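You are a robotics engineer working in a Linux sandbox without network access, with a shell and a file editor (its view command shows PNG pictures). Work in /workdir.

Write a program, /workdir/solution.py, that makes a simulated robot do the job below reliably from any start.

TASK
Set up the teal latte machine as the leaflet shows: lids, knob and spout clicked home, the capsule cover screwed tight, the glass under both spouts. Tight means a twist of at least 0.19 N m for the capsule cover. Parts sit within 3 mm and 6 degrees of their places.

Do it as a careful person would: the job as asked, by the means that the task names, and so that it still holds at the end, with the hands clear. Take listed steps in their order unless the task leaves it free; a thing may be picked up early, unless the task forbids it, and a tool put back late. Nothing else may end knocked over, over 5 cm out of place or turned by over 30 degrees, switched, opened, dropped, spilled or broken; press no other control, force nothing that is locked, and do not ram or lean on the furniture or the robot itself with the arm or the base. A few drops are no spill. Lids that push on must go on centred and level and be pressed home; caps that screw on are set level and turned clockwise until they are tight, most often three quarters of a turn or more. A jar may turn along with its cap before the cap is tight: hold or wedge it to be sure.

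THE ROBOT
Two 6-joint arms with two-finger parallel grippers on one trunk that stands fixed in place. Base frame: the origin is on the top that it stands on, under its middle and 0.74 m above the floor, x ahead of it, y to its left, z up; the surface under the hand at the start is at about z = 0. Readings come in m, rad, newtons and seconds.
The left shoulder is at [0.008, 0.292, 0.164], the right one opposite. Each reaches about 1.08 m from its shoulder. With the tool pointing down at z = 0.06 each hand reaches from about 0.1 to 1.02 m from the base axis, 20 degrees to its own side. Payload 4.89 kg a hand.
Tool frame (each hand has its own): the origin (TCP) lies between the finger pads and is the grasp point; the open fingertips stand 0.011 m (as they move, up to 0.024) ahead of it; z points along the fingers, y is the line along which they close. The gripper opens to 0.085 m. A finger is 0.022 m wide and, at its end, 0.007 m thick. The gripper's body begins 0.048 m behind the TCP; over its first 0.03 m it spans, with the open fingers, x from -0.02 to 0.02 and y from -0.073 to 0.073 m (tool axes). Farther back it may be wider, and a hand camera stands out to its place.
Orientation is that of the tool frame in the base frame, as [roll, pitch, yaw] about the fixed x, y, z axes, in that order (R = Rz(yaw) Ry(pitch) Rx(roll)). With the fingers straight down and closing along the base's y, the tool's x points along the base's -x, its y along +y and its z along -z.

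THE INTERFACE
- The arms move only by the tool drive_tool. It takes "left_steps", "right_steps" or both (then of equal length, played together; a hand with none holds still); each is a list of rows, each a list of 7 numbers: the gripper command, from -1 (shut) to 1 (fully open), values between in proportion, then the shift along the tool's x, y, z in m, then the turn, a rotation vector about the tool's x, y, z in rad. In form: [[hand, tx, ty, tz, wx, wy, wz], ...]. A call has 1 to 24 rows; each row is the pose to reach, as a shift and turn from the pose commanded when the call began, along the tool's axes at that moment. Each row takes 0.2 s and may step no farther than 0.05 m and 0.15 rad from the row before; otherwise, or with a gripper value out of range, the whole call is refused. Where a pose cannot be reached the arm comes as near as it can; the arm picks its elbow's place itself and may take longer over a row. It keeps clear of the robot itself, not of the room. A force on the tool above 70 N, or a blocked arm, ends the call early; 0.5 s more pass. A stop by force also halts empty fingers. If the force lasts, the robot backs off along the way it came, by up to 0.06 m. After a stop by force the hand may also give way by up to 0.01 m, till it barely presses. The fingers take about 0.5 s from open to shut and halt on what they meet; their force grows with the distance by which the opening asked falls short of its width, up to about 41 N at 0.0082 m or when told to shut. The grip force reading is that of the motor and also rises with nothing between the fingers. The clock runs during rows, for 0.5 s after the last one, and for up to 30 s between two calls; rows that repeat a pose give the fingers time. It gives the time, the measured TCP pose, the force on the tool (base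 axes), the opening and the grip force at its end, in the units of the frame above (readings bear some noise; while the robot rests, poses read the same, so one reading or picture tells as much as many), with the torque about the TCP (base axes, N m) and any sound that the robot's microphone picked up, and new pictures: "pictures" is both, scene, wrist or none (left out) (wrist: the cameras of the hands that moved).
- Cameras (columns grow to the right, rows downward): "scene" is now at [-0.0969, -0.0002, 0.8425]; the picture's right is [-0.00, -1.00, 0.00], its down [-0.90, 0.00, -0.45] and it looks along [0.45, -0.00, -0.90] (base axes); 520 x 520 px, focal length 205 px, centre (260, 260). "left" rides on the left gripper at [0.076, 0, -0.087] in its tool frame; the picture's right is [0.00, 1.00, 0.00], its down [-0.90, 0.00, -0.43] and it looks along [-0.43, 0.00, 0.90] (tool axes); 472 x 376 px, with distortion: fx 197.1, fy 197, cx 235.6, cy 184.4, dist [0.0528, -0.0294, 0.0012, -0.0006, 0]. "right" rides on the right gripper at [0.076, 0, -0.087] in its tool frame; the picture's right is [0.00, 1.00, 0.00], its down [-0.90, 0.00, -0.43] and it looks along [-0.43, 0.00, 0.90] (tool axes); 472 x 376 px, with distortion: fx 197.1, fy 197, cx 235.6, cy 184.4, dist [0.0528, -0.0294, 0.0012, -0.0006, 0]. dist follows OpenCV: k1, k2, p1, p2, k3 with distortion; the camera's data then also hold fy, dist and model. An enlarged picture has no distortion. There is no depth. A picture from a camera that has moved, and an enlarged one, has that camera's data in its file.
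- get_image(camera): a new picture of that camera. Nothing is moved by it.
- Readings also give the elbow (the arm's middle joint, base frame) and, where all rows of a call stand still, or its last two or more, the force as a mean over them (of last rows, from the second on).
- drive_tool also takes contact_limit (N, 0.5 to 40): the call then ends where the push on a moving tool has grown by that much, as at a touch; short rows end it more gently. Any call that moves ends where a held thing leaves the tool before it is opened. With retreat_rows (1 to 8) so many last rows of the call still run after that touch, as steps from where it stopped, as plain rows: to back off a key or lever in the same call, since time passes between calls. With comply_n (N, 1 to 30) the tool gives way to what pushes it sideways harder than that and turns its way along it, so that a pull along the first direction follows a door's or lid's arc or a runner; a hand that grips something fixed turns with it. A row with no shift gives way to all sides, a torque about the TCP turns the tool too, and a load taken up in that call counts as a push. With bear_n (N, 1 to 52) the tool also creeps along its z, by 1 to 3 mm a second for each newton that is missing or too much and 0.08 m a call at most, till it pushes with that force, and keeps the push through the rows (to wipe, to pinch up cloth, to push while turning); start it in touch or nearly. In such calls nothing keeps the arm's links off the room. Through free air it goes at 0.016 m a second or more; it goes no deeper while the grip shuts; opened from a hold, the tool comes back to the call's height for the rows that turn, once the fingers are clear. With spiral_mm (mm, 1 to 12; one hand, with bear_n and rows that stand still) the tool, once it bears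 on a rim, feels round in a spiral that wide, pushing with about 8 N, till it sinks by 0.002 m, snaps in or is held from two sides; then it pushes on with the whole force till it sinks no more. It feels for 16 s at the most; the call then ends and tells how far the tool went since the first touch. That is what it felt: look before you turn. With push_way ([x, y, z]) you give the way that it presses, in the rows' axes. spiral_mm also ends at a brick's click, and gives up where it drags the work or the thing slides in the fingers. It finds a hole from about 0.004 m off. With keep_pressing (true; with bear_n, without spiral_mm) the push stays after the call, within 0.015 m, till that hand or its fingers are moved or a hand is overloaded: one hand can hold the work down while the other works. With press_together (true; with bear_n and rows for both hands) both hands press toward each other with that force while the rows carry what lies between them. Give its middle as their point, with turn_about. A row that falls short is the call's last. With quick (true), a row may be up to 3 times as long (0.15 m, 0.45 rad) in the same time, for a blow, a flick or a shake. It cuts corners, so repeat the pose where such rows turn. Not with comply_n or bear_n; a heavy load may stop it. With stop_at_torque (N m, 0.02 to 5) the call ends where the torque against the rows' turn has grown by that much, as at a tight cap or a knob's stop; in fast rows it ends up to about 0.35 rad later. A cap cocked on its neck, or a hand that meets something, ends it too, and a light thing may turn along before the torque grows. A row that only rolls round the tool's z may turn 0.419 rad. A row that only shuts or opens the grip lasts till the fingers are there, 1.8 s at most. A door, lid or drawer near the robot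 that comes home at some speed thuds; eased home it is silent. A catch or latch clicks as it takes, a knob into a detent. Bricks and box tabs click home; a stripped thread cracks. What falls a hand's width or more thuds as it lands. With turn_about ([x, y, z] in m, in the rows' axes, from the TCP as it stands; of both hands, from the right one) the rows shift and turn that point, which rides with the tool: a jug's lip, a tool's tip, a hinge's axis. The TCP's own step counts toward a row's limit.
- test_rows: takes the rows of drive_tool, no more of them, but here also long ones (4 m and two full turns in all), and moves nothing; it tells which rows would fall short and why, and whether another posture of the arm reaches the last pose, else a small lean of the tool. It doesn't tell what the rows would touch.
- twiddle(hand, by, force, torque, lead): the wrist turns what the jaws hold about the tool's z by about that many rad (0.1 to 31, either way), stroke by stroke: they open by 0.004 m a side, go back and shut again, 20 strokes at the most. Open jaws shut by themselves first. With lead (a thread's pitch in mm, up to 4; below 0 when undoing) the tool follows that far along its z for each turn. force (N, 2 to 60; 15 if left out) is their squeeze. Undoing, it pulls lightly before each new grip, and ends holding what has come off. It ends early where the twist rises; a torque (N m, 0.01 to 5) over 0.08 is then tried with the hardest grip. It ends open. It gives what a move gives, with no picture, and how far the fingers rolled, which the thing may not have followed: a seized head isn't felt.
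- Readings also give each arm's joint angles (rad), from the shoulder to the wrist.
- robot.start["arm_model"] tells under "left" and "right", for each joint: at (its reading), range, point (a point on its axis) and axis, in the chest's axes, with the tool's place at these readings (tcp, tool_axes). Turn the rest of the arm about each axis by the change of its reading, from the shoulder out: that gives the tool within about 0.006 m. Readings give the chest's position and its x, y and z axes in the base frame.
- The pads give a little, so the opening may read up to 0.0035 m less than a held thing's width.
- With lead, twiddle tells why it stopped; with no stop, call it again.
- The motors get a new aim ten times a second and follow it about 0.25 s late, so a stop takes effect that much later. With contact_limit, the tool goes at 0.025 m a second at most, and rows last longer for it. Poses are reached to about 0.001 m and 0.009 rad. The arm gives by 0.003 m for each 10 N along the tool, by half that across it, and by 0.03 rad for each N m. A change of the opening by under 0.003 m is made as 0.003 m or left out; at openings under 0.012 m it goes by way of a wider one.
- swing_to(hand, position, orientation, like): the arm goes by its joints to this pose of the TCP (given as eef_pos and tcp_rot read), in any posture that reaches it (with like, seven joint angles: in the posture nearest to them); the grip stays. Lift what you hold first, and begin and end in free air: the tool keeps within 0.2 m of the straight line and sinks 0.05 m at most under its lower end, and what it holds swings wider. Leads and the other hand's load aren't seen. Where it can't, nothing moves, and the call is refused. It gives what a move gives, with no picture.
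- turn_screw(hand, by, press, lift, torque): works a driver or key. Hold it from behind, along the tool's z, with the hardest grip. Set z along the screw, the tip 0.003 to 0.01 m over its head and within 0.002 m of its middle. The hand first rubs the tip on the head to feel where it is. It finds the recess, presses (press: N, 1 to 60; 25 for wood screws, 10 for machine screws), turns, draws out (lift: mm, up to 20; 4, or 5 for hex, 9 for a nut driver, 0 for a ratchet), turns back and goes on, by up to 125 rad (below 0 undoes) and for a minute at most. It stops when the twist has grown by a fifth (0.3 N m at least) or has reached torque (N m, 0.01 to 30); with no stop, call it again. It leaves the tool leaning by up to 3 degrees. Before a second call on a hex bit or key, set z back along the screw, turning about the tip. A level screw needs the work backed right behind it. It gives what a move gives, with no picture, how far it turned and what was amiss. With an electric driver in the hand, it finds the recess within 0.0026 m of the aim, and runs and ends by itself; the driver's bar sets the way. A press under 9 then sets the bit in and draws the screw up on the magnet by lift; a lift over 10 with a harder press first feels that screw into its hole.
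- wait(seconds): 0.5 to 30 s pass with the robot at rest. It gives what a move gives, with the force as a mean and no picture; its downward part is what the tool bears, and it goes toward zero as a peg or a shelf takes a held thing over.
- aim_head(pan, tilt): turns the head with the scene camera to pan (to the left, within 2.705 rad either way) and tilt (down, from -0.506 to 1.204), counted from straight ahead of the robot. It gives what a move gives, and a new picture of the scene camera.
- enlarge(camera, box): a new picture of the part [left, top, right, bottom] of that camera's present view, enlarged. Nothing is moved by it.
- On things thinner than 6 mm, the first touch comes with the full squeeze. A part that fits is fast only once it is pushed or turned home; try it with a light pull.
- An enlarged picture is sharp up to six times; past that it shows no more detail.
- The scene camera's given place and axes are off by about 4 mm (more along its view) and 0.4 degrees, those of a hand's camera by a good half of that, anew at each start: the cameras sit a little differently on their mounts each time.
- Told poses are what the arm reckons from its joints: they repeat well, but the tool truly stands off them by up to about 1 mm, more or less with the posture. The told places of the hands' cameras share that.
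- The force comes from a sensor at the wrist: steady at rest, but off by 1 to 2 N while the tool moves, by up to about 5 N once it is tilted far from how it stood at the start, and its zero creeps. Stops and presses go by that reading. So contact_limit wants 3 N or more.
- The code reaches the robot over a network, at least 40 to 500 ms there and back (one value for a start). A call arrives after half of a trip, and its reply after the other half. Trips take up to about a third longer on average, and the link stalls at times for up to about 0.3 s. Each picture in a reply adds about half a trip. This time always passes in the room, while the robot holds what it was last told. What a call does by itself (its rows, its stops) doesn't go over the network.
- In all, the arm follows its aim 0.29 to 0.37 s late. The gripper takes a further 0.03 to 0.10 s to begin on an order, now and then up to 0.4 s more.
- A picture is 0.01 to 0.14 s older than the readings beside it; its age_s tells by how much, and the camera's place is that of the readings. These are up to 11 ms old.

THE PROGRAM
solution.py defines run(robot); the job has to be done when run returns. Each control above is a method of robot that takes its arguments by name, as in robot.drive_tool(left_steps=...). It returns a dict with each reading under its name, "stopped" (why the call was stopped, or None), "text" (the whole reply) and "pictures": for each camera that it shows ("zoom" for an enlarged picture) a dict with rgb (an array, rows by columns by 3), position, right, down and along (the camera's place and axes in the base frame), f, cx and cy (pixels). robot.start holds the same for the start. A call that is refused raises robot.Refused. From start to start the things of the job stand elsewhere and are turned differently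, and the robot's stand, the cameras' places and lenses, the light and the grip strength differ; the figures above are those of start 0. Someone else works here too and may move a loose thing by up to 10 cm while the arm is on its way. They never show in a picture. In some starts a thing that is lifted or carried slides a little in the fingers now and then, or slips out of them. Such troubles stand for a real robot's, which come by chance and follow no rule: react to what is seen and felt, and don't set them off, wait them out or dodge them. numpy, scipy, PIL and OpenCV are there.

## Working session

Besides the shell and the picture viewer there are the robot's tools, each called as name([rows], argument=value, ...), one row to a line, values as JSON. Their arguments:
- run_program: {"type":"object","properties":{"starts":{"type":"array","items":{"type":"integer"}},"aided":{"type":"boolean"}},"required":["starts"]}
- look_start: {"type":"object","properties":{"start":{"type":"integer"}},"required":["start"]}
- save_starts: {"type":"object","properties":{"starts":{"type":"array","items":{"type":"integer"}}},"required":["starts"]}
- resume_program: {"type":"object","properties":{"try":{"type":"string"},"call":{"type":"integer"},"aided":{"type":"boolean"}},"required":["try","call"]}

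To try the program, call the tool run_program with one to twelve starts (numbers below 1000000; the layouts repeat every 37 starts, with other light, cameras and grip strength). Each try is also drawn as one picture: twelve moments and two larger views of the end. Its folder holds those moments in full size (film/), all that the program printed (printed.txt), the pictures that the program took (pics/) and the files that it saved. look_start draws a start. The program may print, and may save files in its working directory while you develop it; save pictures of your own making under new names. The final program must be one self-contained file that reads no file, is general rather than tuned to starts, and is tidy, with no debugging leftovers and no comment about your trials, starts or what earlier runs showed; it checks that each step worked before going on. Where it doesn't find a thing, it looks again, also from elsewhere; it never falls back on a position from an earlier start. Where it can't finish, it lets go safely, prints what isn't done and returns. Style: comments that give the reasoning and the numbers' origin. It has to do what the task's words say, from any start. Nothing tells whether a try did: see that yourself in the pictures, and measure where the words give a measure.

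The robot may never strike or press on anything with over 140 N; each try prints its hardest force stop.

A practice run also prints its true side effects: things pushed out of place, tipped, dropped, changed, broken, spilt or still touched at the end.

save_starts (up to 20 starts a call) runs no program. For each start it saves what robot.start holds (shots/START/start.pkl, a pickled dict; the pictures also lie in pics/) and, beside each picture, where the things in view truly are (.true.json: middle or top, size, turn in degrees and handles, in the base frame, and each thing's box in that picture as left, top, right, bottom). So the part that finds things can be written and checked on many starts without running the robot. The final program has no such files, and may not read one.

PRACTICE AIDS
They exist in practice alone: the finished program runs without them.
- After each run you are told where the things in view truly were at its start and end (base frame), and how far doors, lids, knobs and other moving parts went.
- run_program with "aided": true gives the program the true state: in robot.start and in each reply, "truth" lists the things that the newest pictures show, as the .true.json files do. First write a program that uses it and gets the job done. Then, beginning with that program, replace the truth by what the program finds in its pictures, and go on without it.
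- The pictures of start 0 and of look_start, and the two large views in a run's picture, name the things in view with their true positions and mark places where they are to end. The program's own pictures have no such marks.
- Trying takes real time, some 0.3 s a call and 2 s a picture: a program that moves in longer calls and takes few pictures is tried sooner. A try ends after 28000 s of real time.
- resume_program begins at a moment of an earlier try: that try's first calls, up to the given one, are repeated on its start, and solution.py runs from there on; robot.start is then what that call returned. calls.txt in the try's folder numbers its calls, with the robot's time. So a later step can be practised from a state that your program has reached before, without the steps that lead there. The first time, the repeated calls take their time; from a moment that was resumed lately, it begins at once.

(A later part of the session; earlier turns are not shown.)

```bash
cd /workdir; wc -l src/*.py dev/*.py tools/*.py; ls runs; cat src/a_geom.py src/b_shape.py
```

```text
    86 src/a_geom.py
   155 src/b_shape.py
   213 src/c_kit.py
   187 src/d_view.py
   219 src/e_find.py
   228 src/f_arm.py
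   224 src/g_cell.py
   233 src/h_plan.py
   180 src/i_look.py
   322 src/j_job.py
    48 dev/aided.py
    24 dev/e1.py
    59 dev/e2.py
    36 dev/e3.py
    25 dev/e4.py
   123 dev/log.py
    63 dev/m1.py
    39 dev/m2.py
    28 dev/m3.py
    14 dev/m4.py
    23 dev/m5.py
    20 dev/m6.py
    14 dev/names.py
     8 dev/only_survey.py
    29 dev/t1.py
    23 dev/t10.py
    24 dev/t11.py
    20 dev/t12.py
    13 dev/t13.py
    13 dev/t14.py
    15 dev/t15.py
    14 dev/t16.py
    14 dev/t17.py
    13 dev/t18.py
    13 dev/t19.py
    29 dev/t2.py
    16 dev/t20.py
    32 dev/t21.py
    23 dev/t22.py
    31 dev/t23.py
    21 dev/t24.py
    11 dev/t25.py
    29 dev/t26.py
     9 dev/t27.py
    18 dev/t28.py
    16 dev/t29.py
    10 dev/t3.py
    13 dev/t4.py
    24 dev/t5.py
     6 dev/t6.py
     9 dev/t7.py
    21 dev/t8.py
    14 dev/t9.py
    60 dev/xlib.py
     5 tools/build.py
    30 tools/dims.py
    34 tools/dv.py
     7 tools/layouts.py
    16 tools/mont.py
    10 tools/showlog.py
    28 tools/tri.py
  3284 total
002_start5
003_start5
004_start5
005_start6
006_start9
007_start9
008_start2
008_start6
008_start9
009_start37
009_start38
009_start39
009_start40
009_start41
009_start42
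009_start43
009_start44
009_start45
009_start46
009_start47
009_start48
010_start42
010_start45
011_start42
012_start37
012_start41
012_start45
013_start74
013_start75
013_start76
013_start77
013_start78
013_start79
013_start80
013_start81
013_start82
013_start83
013_start84
013_start85
014_start74
014_start75
014_start76
014_start77
014_start78
014_start79
014_start80
014_start81
014_start82
014_start83
014_start84
014_start85
import copy
import functools
import itertools
import math
import re
from collections import Counter, namedtuple

import cv2
import numpy as np
from scipy.spatial.transform import Rotation

MM = 1e-3
DEG = math.pi / 180
UP = np.array([0., 0., 1.])


# ------------------------------------------------------------------ poses
# A pose is a 4 x 4 matrix; lengths are in m, angles in rad.

def shift(x=0., y=0., z=0.):
    T = np.eye(4)
    T[:3, 3] = x, y, z
    return T


def turn(x=0., y=0., z=0.):
    """The pose that turns by this rotation vector."""
    T = np.eye(4)
    T[:3, :3] = cv2.Rodrigues(np.array([x, y, z], float))[0]
    return T


def nudge(v):
    """Shift v[:3] and rotation vector v[3:] as one pose."""
    return shift(*v[:3]) @ turn(*v[3:6])


def standing(x, y, yaw, z=0.):
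    return shift(x, y, z) @ turn(z=yaw)


def inv(T):
    U = np.eye(4)
    U[:3, :3] = T[:3, :3].T
    U[:3, 3] = -T[:3, :3].T @ T[:3, 3]
    return U


def apply(T, points):
    return np.asarray(points, float) @ T[:3, :3].T + T[:3, 3]


def raised(T, height):
    return shift(z=height) @ T


def between(A, B, share):
    """The pose this far along the straight way from A to B."""
    step = inv(A) @ B
    return A @ shift(*step[:3, 3] * share) @ turn(*rotvec(step) * share)


def rotvec(T):
    return Rotation.from_matrix(T[:3, :3]).as_rotvec()


def yaw_of(T):
    return math.atan2(T[1, 0], T[0, 0])


def lean_of(T):
    """Angle between a pose's z and the vertical."""
    return math.acos(min(1., max(-1., T[2, 2])))


def wrap(angle, period=2 * math.pi):
    return (angle + period / 2) % period - period / 2


def norm(v):
    return float(np.linalg.norm(v))


def unit(v):
    return v / np.maximum(np.linalg.norm(v, axis=-1, keepdims=True), 1e-12)


# ----------------------------------------------------------------- shapes

def rounded(a, b, r, facets):
    """Corners, anticlockwise, of a rectangle of half sizes a, b with corner radius r."""
    r = max(r, 1e-4)
    steps = np.linspace(0, 1, facets + 1) if facets else np.array([.5])
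    out = []
    for quarter, (sx, sy) in enumerate(((1, 1), (-1, 1), (-1, -1), (1, -1))):
        t = (quarter + steps) * math.pi / 2
        out.append(np.c_[sx * (a - r) + r * np.cos(t), sy * (b - r) + r * np.sin(t)])
    return np.vstack(out)


class Shape:
    """The edges of a thing as a camera sees them, the convex solids that hide edges, and the
    rounded blocks that the arms keep clear of.

    Sizes are given in mm. Each edge sample has a point, a tangent and the normals of
    the two faces that meet there. A crease shows if either face is turned to the
    camera; any other edge only where it is the outline. 'tone' tells, where it is
    known, whether the left of the tangent (seen from above) is the lighter side.
    """
    SPACING = 2.5

    def __init__(self, clear=False):
        self.clear = clear
        self.samples = np.zeros((0, 15))
        self.solids, self.blocks = [], []

    def _edges(self, starts, ends, normals_a, normals_b, crease, at, tone=0):
        rows = []
        for p, q, a, b, sharp in zip(starts, ends, normals_a, normals_b, crease):
            length = norm(q - p)
            if length < .2:
                continue
            count = max(1, round(length / self.SPACING))
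            turned = at[:3, :3] @ np.c_[(q - p) / length, a, b]
            for k in range(count):
                point = apply(at, (p + (q - p) * (k + .5) / count) * MM)
                rows.append([*point, *turned.T.ravel(), sharp, tone, min(1., length / self.SPACING)])
        if rows:
            self.samples = np.vstack([self.samples, rows])

    def body(self, a, b, r, levels, at=(0, 0), frame=None, edges='creases', hides=True):
        """A convex body: a rounded rectangle, drawn in by an inset at each level (z, inset).

        edges is 'creases', 'outline' (for a body whose corners are rounded off) or None.
        """
        at = (np.eye(4) if frame is None else frame) @ shift(at[0] * MM, at[1] * MM)
        low, high = levels[0][0], levels[-1][0]
        self.blocks.append((at @ shift(z=(low + high) / 2 * MM), np.array([a, b, (high - low) / 2, r]) * MM))
        facets = 10 if r == a == b else 3 if r else 0
        rings = [np.c_[rounded(a - d, b - d, r - d, facets), np.full(4 * facets + 4, z)]
                 for z, d in levels]
        if r == a == b:
            rings = [np.delete(ring, np.s_[facets::facets + 1], 0) for ring in rings]
        side = unit(np.roll(rings[0], -1, 0) - rings[0])
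        up = np.tile(UP, (len(side), 1))
        faces = [-up] + [unit(np.cross(side, hi - lo)) for lo, hi in zip(rings, rings[1:])] + [up]
        planes = np.vstack([np.c_[n, -(n * ring).sum(1) * MM] for n, ring in zip(faces[1:-1], rings)]
                           + [[0, 0, -1, low * MM], [0, 0, 1, -high * MM]])
        if hides and not self.clear:
            middle, size = self.blocks[-1]
            self.solids.append((planes @ inv(at), middle[:3, 3], norm(size[:3])))
        if not edges:
            return self
        limit = math.cos(50 * DEG) if edges == 'creases' else -1
        for ring, below, above in zip(rings, faces, faces[1:]):
            self._edges(ring, np.roll(ring, -1, 0), below, above, (below * above).sum(1) < limit, at)
        for lo, hi, face in zip(rings, rings[1:], faces[1:]):
            before = np.roll(face, 1, 0)
            self._edges(lo, hi, before, face, (before * face).sum(1) < limit, at)
        return self

    def box(self, a, b, z0, z1, at=(0, 0), **more):
        return self.body(a, b, 0, [(z0, 0), (z1, 0)], at, **more)

    def drum(self, r, levels, at=(0, 0), **more):
        return self.body(r, r, r, levels, at, **more)

    def mark(self, a, b, r, z, at=(0, 0), tone=0):
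        """A closed line on a face that looks up; tone +1 if it is lighter inside, -1 if darker."""
        ring = rounded(a, b, r, 10 if r == a == b else 3 if r else 0)
        return self.line(np.vstack([ring, ring[:1]]) + at, z, tone)

    def ring(self, r, z, at=(0, 0), tone=0):
        return self.mark(r, r, r, z, at, tone)

    def line(self, corners, z, tone=0):
        points = np.c_[corners, np.full(len(corners), z)].astype(float)
        up = np.tile(UP, (len(points) - 1, 1))
        self._edges(points[:-1], points[1:], up, up, np.ones(len(up)), np.eye(4), tone)
        return self

    def shown(self, eye):
        """Which samples show from this point of the shape's own frame."""
        s = self.samples
        sight = eye - s[:, :3]
        a, b = (s[:, 6:9] * sight).sum(1) > 0, (s[:, 9:12] * sight).sum(1) > 0
        mask = np.where(s[:, 12] > 0, a | b | self.clear, a != b)
        mask[mask] = ~self.hides(s[mask, :3], eye, -.3 * MM)
        return mask

    def hides(self, points, eye, grow):
        """Which points lie behind the solids, when these are grown by so much."""
        hidden = np.zeros(len(points), bool)
        rays = unit(points - eye)
        for planes, middle, radius in self.solids:
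            offset = middle - eye
            near = ~hidden & (offset @ offset - (rays @ offset) ** 2 < (radius + 2 * MM) ** 2)
            if not near.any():
                continue
            start = points[near] @ planes[:, :3].T + (planes[:, 3] - grow)
            end = planes[:, :3] @ eye + planes[:, 3] - grow
            with np.errstate(divide='ignore', invalid='ignore'):
                t = start / (start - end)
            enter = np.where(start > 0, np.where(end < 0, t, 2.), 0.).max(1)
            leave = np.where((end > 0) & (start <= 0), t, 1.).min(1)
            hidden[near] = enter < leave
        return hidden

    def rod(self, r, start, end, **more):
        """A round rod between two points."""
        way = np.subtract(end, start, dtype=float)
        axis = unit(np.cross(UP, way)) * math.acos(way[2] / norm(way))
        frame = shift(*np.multiply(start, MM)) @ turn(*axis)
        return self.drum(r, [(0, 0), (norm(way), 0)], frame=frame, **more)

    def near(self, middle, radius, height):
        """The same solids with only the edges within an upright cylinder round this point."""
        offset = self.samples[:, :3] - middle
        out = copy.copy(self)
        out.samples = self.samples[(np.hypot(*offset[:, :2].T) < radius) & (np.abs(offset[:, 2]) < height)]
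        return out

    def heights(self, pose):
        """The lowest and the highest z of the blocks, with the shape at this pose."""
        ends = []
        for frame, size in self.blocks:
            up = pose[2] @ frame
            half = np.abs(up[:3]) @ (size[:3] - (size[3], size[3], 0)) + size[3] * norm(up[:2])
            ends += [up[3] - half, up[3] + half]
        return min(ends), max(ends)

    def hull(self):
        """At most 80 points, spread evenly over the edges."""
        points = self.samples[:, :3]
        chosen, gaps = [], np.full(len(points), np.inf)
        while len(chosen) < 80 and gaps.max() > 3 * MM:
            chosen.append(points[gaps.argmax()])
            gaps = np.minimum(gaps, np.linalg.norm(points - chosen[-1], axis=1))
        return np.array(chosen)
```

```bash
cd /workdir; cat src/c_kit.py src/d_view.py
```

```text
# ------------------------------------------------------------- the gripper
# Sizes in mm and tool axes, measured in pictures that one hand took of the other.

def fingertip(width):
    """How far the fingertips stand ahead of the TCP: they swing on links of 57 mm."""
    return .0245 - .0572 + math.sqrt(.0572 ** 2 - (width / 2 - .005) ** 2)


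def finger_joints(width):
    """Half the opening, the fingertip's z, and the (y, z) of the joints of a finger's links."""
    half, tip = width / 2 / MM, fingertip(width) / MM
    knuckle = np.array([57, -64]) + np.array([7, -25]) * width / .085
    return half, tip, np.array([(13, -80), (half + 8, tip - 43), (half + 26, tip - 51), knuckle, (35, -90)])


@functools.lru_cache
def hand_shape(width):
    """What the hand hides from the cameras."""
    half, tip, joints = finger_joints(width)
    shape = Shape().body(18, 34, 12, [(-100, 0), (-50, 4)], edges=None).drum(38, [(-200, 0), (-100, 0)], edges=None)
    for side in (-1, 1):
        shape.box(10.5, 3.3, tip - 38, tip - 1, (0, side * (half + 4)), edges=None)
        shape.box(8, 3, tip - 40, tip - 6, (0, side * (half + 10)), edges=None)
        for (a, b), depth in zip(zip(joints, joints[1:]), (18, 13, 13, 13)):
            y, z = b - a
            frame = shift(0, side * a[0] * MM, a[1] * MM) @ turn(x=math.atan2(-side * y, z))
            shape.box(depth, 6, -3, math.hypot(y, z) + 3, frame=frame, edges=None)
    return shape


@functools.lru_cache
def hand_balls(width):
    """Balls (x, y, z, radius in m) that fill the hand: those of the fingers, and the rest."""
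    half, tip, joints = finger_joints(width)
    fingers = [(x, half + 3.5, tip - z, 3.5) for x in (-7.5, 0, 7.5) for z in (3.5, 11, 21, 33)]
    fingers += [(x, half + 8, tip - z, 5) for x in (-3, 3) for z in (11, 21, 33)]
    body = [(x, *(a + (b - a) * share), 8) for (a, b), depth in zip(zip(joints, joints[1:]), (12, 7, 7, 7))
            for x in (-depth, depth) for share in (.5, 1)]
    body += [(0, 9, -64, 17), (0, 25, -84, 19)]
    fingers, body = (np.vstack([side, np.multiply(side, (1, -1, 1, 1))]) for side in (fingers, body))
    body = np.vstack([body, [(0, 0, -z, 40) for z in (115, 140, 170, 200)],
                      [(-42, 0, -95, 18), (-42, 0, -112, 18), (82, 0, -99, 21), (54, 0, -108, 12)]])
    return fingers * MM, body * MM


Grip = namedtuple('Grip', 'tool width tilt cost')


def tool_at(point, yaw, tilt, width):
    """The tool with its fingertips' middle at this point.

    With yaw and tilt 0 the fingers point down and close along y, with the camera towards -x;
    a tilt leans the hand towards its camera's side.
    """
    return shift(*point) @ turn(z=yaw) @ turn(y=math.pi - tilt) @ shift(z=-fingertip(width))


def grips(width, low, yaws=(0,), tilts=(0, 15, -15, 30, -30, 45, -45), ahead=(0,), best_tilt=0, cost=0):
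    """Ways to hold a part where it is this wide, with no fingertip lower than 'low' (mm).

    Yaws and tilts are in degrees; 'ahead' moves the fingertips along the pads' width.
    """
    out = []
    for yaw, tilt, step in itertools.product(yaws, tilts, ahead):
        # The lower corner of a tilted pad, which is 22 mm wide, sets the height.
        point = apply(turn(z=yaw * DEG), [step * MM, 0, (low + 11 * abs(math.sin(tilt * DEG))) * MM])
        out.append(Grip(tool_at(point, yaw * DEG, tilt * DEG, width * MM), width * MM, abs(tilt),
                        cost + abs(tilt - best_tilt) / 15))
    return out


# ----------------------------------------------------- the machine's parts
# All sizes (mm) were measured in the hand cameras' pictures. A thing's frame stands under
# its middle; the machine's x runs to its right and its y to its back.

class Thing:
    """period: the turn after which it looks the same (0: round). colours: what it looks like.

    rests: the ways in which it may lie on the bench, each with a span of headings. What looks
    nearly the same turned by half is tried in both halves.
    """

    def __init__(self, name, shape, period=2 * math.pi, colours=()):
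        self.name, self.shape, self.period, self.colours = name, shape, period, colours
        self.height = shape.samples[:, 2].max(initial=0)
        self.radius = np.hypot(*shape.samples[:, :2].T).max(initial=0)
        self.rests = [(np.eye(4), (start, min(start + math.pi, period))) for start in np.arange(0, period or 1, math.pi)]


class Part(Thing):
    """A thing that has a seat on a host.

    depth: how far (mm) it sinks between first entering the seat and being home. catch: the last
    stretch of that, which takes a push or a thread. socket: the radius of the seat's mouth.
    """

    def __init__(self, name, shape, period, colours, grips, host, seat, depth, socket, catch=0, round_=False):
        super().__init__(name, shape, period, colours)
        self.grips, self.host = grips, host
        self.seat, self.depth, self.catch = shift(*np.multiply(seat, MM)), depth * MM, catch * MM
        self.socket = host.shape.near(apply(self.seat, (0, 0, self.depth)), (socket + 3) * MM, 9 * MM)
        # The turns that make no difference to a grip or to the seat.
        self.turns = [turn(z=a) for a in np.arange(0, 6.28, 15 * DEG if round_ or not period else period)]


def machine_shape():
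    shape = Shape()
    for half, middle in ((58.5, -84.5), (55.5, 87.5)):
        shape.box(half, 85, 3, 28, (middle, 0), hides=False)
    shape.box(29, 47, 3, 28, (3, 38), edges=None, hides=False).line([(-26, -9), (32, -9)], 28)
    shape.box(143, 85, 0, 4, edges=None)
    shape.mark(38.7, 28.2, 0, 28, (95, -45)).mark(43.7, 28.2, 0, 28, (-91, 20)).ring(8, 13, (-91, 20), 1)
    shape.body(41.5, 41.5, 5, [(28, 0), (172, 0), (174, .8), (175, 2.5)], (3, 38), edges='outline')
    shape.body(34, 21, 3, [(138, 0), (172, 0), (173.5, .6), (174.5, 2)], (3, -23.5), edges='outline')
    shape.drum(7, [(127, 3), (138, 0)], (3, -35), edges=None)
    shape.drum(22.5, [(175, 0), (183, 0)], (3, 25.2), edges=None, hides=False)
    shape.ring(22.5, 183, (3, 25.2), 1).ring(20.5, 183, (3, 25.2), -1)
    for i, j in itertools.product(range(-2, 3), repeat=2):
        shape.mark(1.3, 1.3, 0, 175, (3 + 4.7 * i, 25.2 + 4.7 * j), -1)
    return shape


def grid_shape():
    shape = Shape().box(28, 37, 6, 14).box(24.5, 33.5, 0, 6, edges=None)
    for slot in range(6):
        shape.mark(19.3, 2, 0, 14, (0, (slot - 2.5) * 9.5))
    return shape


def vessel_shape(half, height):
    """A clear box with walls of 2.5 mm, whose rim is lighter than its surroundings."""
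    shape = Shape(clear=True).body(half, 27, 4, [(0, 0), (height, 0)], edges='outline')
    return shape.mark(half, 27, 4, height, tone=1).mark(half - 2.5, 24.5, 2, height, tone=-1)


def frothing_lid_shape():
    shape = Shape().box(38, 27.5, 6, 30).box(34.3, 23.6, 0, 6, edges=None)
    for hole in ((-26, -13), (14, 4)):
        shape.ring(8.3, 30, hole, -1).ring(6, 30, hole, 1).ring(4.8, 30, hole, -1)
    return shape


MACHINE = Thing('machine', machine_shape(), colours=('teal',))
TRAY = Part('drip tray',
            Shape().body(28, 37, 4, [(0, 2), (2, 0), (23, 0), (24, 1)], edges='outline').mark(25.3, 34.1, 2, 24),
            math.pi, ('grey',),
            grips(56, 6, (90,), (12, 20, 28, 0), (-30,), 12) + grips(56, 6, (90,), (-24, -32), (30,), -24, 1.5)
            + grips(56, 6, (90,), cost=2) + grips(74, 6, cost=2),
            MACHINE, (3, -45, 8), 20, 50)
GRID = Part('drip grid', grid_shape(), math.pi, ('grey', 'cream'),
            grips(56, 7, (90,), (12, 18, 26, 34), (-24, -14), 18) + grips(56, 7, (90,), (-34, -42), (24, 14), -34, 1.5)
            + grips(56, 7, (90,), (0,), cost=2) + grips(74, 7, cost=2),
            TRAY, (0, 0, 18), 6, 47)
TANK = Part('water tank', vessel_shape(42.5, 140), math.pi, ('clear',),
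            grips(54, 108), MACHINE, (-91, 20, 13), 15, 52)
TANK_LID = Part('tank lid',
                Shape().body(43, 27.5, 2, [(6, 1), (7, 0), (11, 0), (12, 1)], edges='outline')
                .body(21.5, 6, 2.5, [(12, 0), (24.5, 0), (26, 1.5)], edges='outline')
                .box(39.3, 23.7, 0, 6, edges=None),
                math.pi, ('grey',), grips(12, 13.5) + grips(43, 13.5, (90,), cost=1.5), TANK, (0, 0, 134), 6, 50, catch=2)
CAPSULE = Part('capsule',
               Shape().drum(18.5, [(0, 0), (1, 0)], edges='outline')
               .drum(14.7, [(1, 0), (23.5, 2.7), (26, 4.4)], edges='outline').ring(10.3, 26),
               0, ('purple',), grips(26.5, 10), MACHINE, (3, 25.2, 175), 8, 23)
COVER = Part('capsule cover',
             Shape().drum(27.5, [(0, 0), (32, 0), (34, 2.1)], edges='outline').ring(25.4, 34)
             .body(21.2, 5, 2, [(34, 0), (45, 0), (46, 1)], edges='outline'),
             math.pi, ('grey',), grips(55, 12, tilts=(0, 20, -20)), MACHINE, (3, 25.2, 175), 8, 23, catch=3.3,
             round_=True)
CONTAINER = Part('milk container', vessel_shape(37.5, 95), math.pi, ('clear',),
                 grips(54, 63) + grips(75, 63, (90,), cost=2), MACHINE, (95, -45, 13), 15, 48)
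FROTHING_LID = Part('frothing lid', frothing_lid_shape(), 2 * math.pi, ('cream',),
                    grips(55, 9, (0, 180)) + grips(76, 9, (90, 270), cost=2), CONTAINER, (0, 0, 89), 6, 46, catch=2)
TUBE = Part('suction tube',
            Shape().drum(4, [(0, 0), (111, 0)], edges='outline').drum(8, [(111, 0), (125, 0)]).ring(2, 125, tone=-1),
            0, ('grey', 'cream'), grips(16, 112.5), FROTHING_LID, (14, 4, -81), 111, 8)
KNOB = Part('froth knob', Shape().drum(14, [(0, 0), (20, 0), (22, 2)], edges='outline').ring(12, 22),
            0, ('brown',), grips(28, 4), TUBE, (0, 0, 111), 14, 8, catch=2)
SPOUT = Part('milk spout',
             Shape().drum(4.3, [(0, 0), (12, 0)], edges='outline')
             .drum(8, [(12, 0), (28.5, 0), (30, 1.5)], edges='outline').ring(6.5, 30)
             .rod(4, (0, 0, 20.5), (-45, 0, 17), edges='outline').rod(4, (-45, 0, 17), (-52.5, 0, 4), edges='outline'),
             2 * math.pi, ('grey',), grips(16, 14.5, (0, 180)), FROTHING_LID, (-26, -13, 18), 12, 8, catch=2)
GLASS = Part('glass',
             Shape(clear=True).drum(27.5, [(0, 5.2), (76, 0)], edges='outline')
             .ring(27.5, 76, tone=1).ring(24.4, 76, tone=-1).ring(19.8, 6.5, tone=1),
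             0, ('clear',), grips(52.5, 42, (0,), (-70, -60, -52, -45, -38, 45, 55, 0), best_tilt=-60),
             GRID, (0, -1, 14), 0, 47)
# The leaflet's order.
PARTS = [TRAY, GRID, TANK, TANK_LID, CAPSULE, COVER, CONTAINER, FROTHING_LID, TUBE, KNOB, SPOUT, GLASS]

# The tube and the spout are stuck in a wooden block, at these places; the spout sags in its hole.
BLOCK = Thing('drying block', Shape().box(40, 20, 0, 36, (22.5, 0)).box(22.5, 20, 0, 26, (-40, 0)), colours=('brown',))
IN_BLOCK = {TUBE: shift(.0465, 0, .006), SPOUT: shift(-.0023, 0, .024) @ turn(y=-3 * DEG)}
TUBE.rests = SPOUT.rests = []

# The leaflet (A3) leans back by 28 degrees on a riser. Its stand also tells where the
# bench's walls and the pendant lamp are, and from where on the bench belongs to the neighbouring job.
LEAFLET = Thing('leaflet', Shape().box(210, 1, 0, 301, frame=shift(0, -.0925, .1) @ turn(x=-28.3 * DEG))
                .box(220, 103, 0, 100, (0, -3), edges=None), colours=('grey', 'cream'))
LEAFLET.rests = [(np.eye(4), (-120 * DEG, -60 * DEG))]
ROOM = Thing('room', Shape().box(100, 900, 0, 1500, (-710, 0), edges=None).box(1500, 100, 0, 1500, (0, 195), edges=None)
             .box(300, 60, 0, 75, (740, -200), edges=None).box(300, 120, 0, 380, (880, 0), edges=None)
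             .box(200, 400, 0, 200, (990, -300), edges=None)
             .drum(320, [(725, 0), (1400, 0)], (285, -630), edges=None, hides=False))

# In the base frame: the bench's top, and the mast of the scene camera.
BENCH = Thing('bench', Shape().box(2000, 2000, -100, 0, edges=None, hides=False))
MAST = Thing('mast', Shape().drum(58, [(0, 0), (42, 0)], edges=None).box(98, 31, 0, 118, (-15, 0), edges=None)
             .rod(30, (-8, 0, 100), (-100, 0, 500), edges=None)
             .rod(45, (-100, 0, 500), (-130, 0, 900), edges=None, hides=False))

# ----------------------------------------------------- pictures and fitting

class View:
    """An enlarged picture, which has no distortion, with its camera.

    'told' is the camera's pose as the robot reckons it; 'mount' (shared by all views of
    that camera) holds the correction for how it really sits. What may hide an edge is listed in
    'places' (the things, as far as they are known), in 'screens' (the hands, as shape and
    pose) and in 'balls' (the arms, as x, y, z and radius).
    """

    def __init__(self, picture, told, mount, places, screens, balls):
        self.rgb, self.size = picture['rgb'], np.array(picture['rgb'].shape[1::-1])
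        self.f, self.centre = picture['f'], np.array([picture['cx'], picture['cy']]) - .5
        self.told, self.mount, self.places, self.screens, self.balls = told, mount, places, screens, balls
        self._slopes = {}

    @property
    def pose(self):
        return self.told @ nudge(self.mount)

    def shrunk(self, factor):
        cx, cy = (self.centre + .5) * factor
        rgb = cv2.resize(self.rgb, None, fx=factor, fy=factor, interpolation=cv2.INTER_AREA)
        return View(dict(rgb=rgb, f=self.f * factor, cx=cx, cy=cy),
                    self.told, self.mount, self.places, self.screens, self.balls)

    def pixels(self, in_camera):
        return in_camera[..., :2] / np.maximum(in_camera[..., 2:], 1e-3) * self.f + self.centre

    def project(self, points):
        return self.pixels(apply(inv(self.pose), points))

    def inside(self, pixels, border=3):
        return ((pixels > border) & (pixels < self.size - 1 - border)).all(-1)

    def tints(self, blur, black):
        """Log brightness, log(red / green) and log(blue / green): alike in light and in shade.

        'black' is added first, to keep the grain of dark places down.
        """
        light = cv2.GaussianBlur(np.log(self.rgb.astype(np.float32) + black), (0, 0), blur)
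        return np.dstack([light.mean(2), light[..., ::2] - light[..., 1:2]])

    def slopes(self, blur):
        """The tints' gradients at this blur, along x and then along y, each in units of its own grain."""
        if blur not in self._slopes:
            image = self.tints(blur, 25)
            gx, gy = cv2.Sobel(image, -1, 1, 0), cv2.Sobel(image, -1, 0, 1)
            grain = np.percentile(np.hypot(gx[::3, ::3], gy[::3, ::3]), 35, axis=(0, 1))
            grain = np.float32(math.sqrt(3) * np.maximum(grain, np.array([.012, .004, .004]) / blur))
            self._slopes[blur] = np.dstack([gx / grain, gy / grain])
        return self._slopes[blur]

    def response(self, pixels, normals, tone, blur, faint):
        """How strong an edge across these normals is at these pixels (rows by columns).

        A faint edge is averaged over five places along it, which halves the grain.
        """
        steps = [normals[..., ::-1] * (k, -k) for k in ((-6, -3, 0, 3, 6) if faint else (0,))]
        g = sum(cv2.remap(self.slopes(blur), (pixels + step).astype(np.float32), None, cv2.INTER_LINEAR)
                for step in steps) * (.4 if faint else 1)
        nx, ny = normals[..., :1], normals[..., 1:]
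        across = g[..., :3] * nx + g[..., 3:] * ny
        along = g[..., 3:] * nx - g[..., :3] * ny
        strength = np.sqrt(np.maximum((across ** 2 - 2 * along ** 2).sum(-1), 0))
        return np.where(tone * across.sum(-1) < 0, 0, strength)

    def hidden(self, in_camera, own=None):
        """Which of these points of the camera's frame lie behind something other than their own shape."""
        pose = self.pose
        middles, rays = apply(inv(pose), self.balls[:, :3]), unit(in_camera)
        along = rays @ middles.T
        hidden = ((along > 0) & (along < np.linalg.norm(in_camera, axis=1)[:, None])
                  & ((middles ** 2).sum(1) - along ** 2 < self.balls[:, 3] ** 2)).any(1)
        for screen, place in self.screens + [(thing.shape, place) for thing, place in self.places.items()]:
            if screen.solids and screen.solids is not getattr(own, 'solids', None) and not hidden.all():
                there = inv(place) @ pose
                hidden[~hidden] = screen.hides(apply(there, in_camera[~hidden]), there[:3, 3], 1.2 * MM)
        return hidden

    def facing(self, shape, seen):
        """The samples of a shape that face the camera; their points in its frame, normals in the picture, weights.

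        'seen' is the shape's pose in the camera's frame.
        """
        s = shape.samples[shape.shown(inv(seen)[:3, 3])]
        points = apply(seen, s[:, :3])
        step = self.pixels(apply(seen, s[:, :3] + 1e-4 * s[:, 3:6])) - self.pixels(points)
        # An edge that runs towards the camera is foreshortened, and counts for less.
        share = np.minimum(np.linalg.norm(step, axis=1) * np.abs(points[:, 2]) / self.f / 1e-4, 1)
        keep = share > .25
        return s[keep], points[keep], unit(step[keep])[:, ::-1] * (1, -1), (share * s[:, 14])[keep]

    def edges(self, shape, seen):
        """Those of the facing samples that show in the picture; their pixels, normals, depths and weights."""
        s, points, normals, weight = self.facing(shape, seen)
        pixels = self.pixels(points)
        keep = self.inside(pixels) & (points[:, 2] > .03)
        keep[keep] = ~self.hidden(points[keep], shape)
        return s[keep], pixels[keep], normals[keep], points[keep, 2], weight[keep]


def firmness(strength):
    """0 for grain, towards 1 for any true edge: strong edges must not outvote faint ones."""
    return strength ** 2 / (strength ** 2 + 9)


def match(view, shape, seen, reach):
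    """Pair each edge sample with the likeliest edge of the picture within reach (m) of it."""
    s, pixels, normals, depth, weight = view.edges(shape, seen)
    if len(s) < 4:
        return None
    scale = view.f / np.median(depth)
    span = max(2.5, reach * scale)
    offsets = np.linspace(-span, span, 2 * min(30, int(2 * span)) + 1)
    probe = pixels[:, None] + normals[:, None] * offsets[:, None]
    strength = view.response(probe, normals[:, None], s[:, 13:14], 1.2 if span < 12 else 2., shape.clear)
    left, middle, right = strength[:, :-2], strength[:, 1:-1], strength[:, 2:]
    merit = ((middle >= left) & (middle > right)) * firmness(middle) * middle ** .25
    merit = merit * np.exp(-(offsets[1:-1] / span) ** 2 * 1.5)
    row, best = np.arange(len(s)), merit.argmax(1)
    a, b, c = left[row, best], middle[row, best], right[row, best]
    peak = np.clip((a - c) / np.minimum(2 * (a - 2 * b + c), -1e-6), -.5, .5)
    offset = offsets[best + 1] + peak * (offsets[1] - offsets[0])
    return dict(points=s[:, :3], normals=normals, found=pixels + normals * offset[:, None],
                metres=depth / view.f, full=weight, offset=offset,
                weight=weight * firmness(b) * (merit[row, best] > 0))


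def fit(terms, start, spread, reaches=(4, 2.5, 1.5, 1, .7, .7)):
    """Move the parameters till the shapes' edges lie on those of the pictures.

    terms: (view, shape, function from the parameters to the shape's pose in the camera's
    frame). spread: how far each parameter is expected to be from its start. reaches: the
    shrinking search width, in mm. Gives the parameters, the share of the edges that were
    met, and the standard errors.
    """
    start, spread = np.array(start, float), np.array(spread, float)
    x = start.copy()
    error = spread
    for reach in reaches:
        pairs = [(view, seen, match(view, shape, seen(x), reach * MM)) for view, shape, seen in terms]
        pairs = [pair for pair in pairs if pair[2]]
        if not pairs:
            return x, 0., spread

        def gaps(x):
            return np.concatenate([((view.pixels(apply(seen(x), m['points'])) - m['found'])
                                    * m['normals']).sum(1) * m['metres'] for view, seen, m in pairs])

        weight, full, metres = (np.concatenate([m[key] for _, _, m in pairs])
                                for key in ('weight', 'full', 'metres'))
        gap = gaps(x)
        slope = np.array([(gaps(x + step) - gap) / 1e-3 for step in np.diag(spread * 1e-3)]).T
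        # Neighbouring samples err together, hence the generous 0.6 mm for each.
        noise = np.maximum(.6 * MM, metres)
        here, change = (x - start) / spread, np.zeros(len(x))
        for _ in range(6):
            width = np.maximum(reach * .3 * MM, .6 * metres)
            w = weight / (1 + ((gap + slope @ change) / width) ** 2) ** 2 / noise ** 2
            normal = slope.T @ (slope * w[:, None]) + np.eye(len(x))
            change = -np.linalg.solve(normal, slope.T @ (w * gap) + here)
        x = x + change * spread
        error = np.sqrt(np.diag(np.linalg.inv(normal))) * spread
    met = np.exp(-(gaps(x) / np.maximum(.7 * MM, 1.3 * metres)) ** 2)
    return x, float((weight * met).sum() / full.sum()), error


def support(views, shape, pose, reach):
    """The share of a shape's edges that have an edge of the pictures within reach (m)."""
    matches = [m for m in (match(view, shape, inv(view.pose) @ pose, reach) for view in views) if m]
    near = sum(m['weight'] @ np.exp(-(m['offset'] * m['metres'] / reach) ** 2) for m in matches)
    return near / sum(m['full'].sum() for m in matches) if matches else 0.


def refit(views, shape, pose, spread, reaches=(5, 3, 2, 1.2, .8, .8), about=None):
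    """A shape's pose by these views, and the share of its edges that they show there.

    The spread counts in the shape's own frame, or in the frame 'about'.
    """
    about = pose if about is None else about
    rest = inv(about) @ pose
    terms = [(view, shape, lambda x, seen=inv(view.pose) @ about: seen @ nudge(x) @ rest) for view in views]
    x, met, _ = fit(terms, np.zeros(6), spread, reaches)
    return about @ nudge(x) @ rest, met
```

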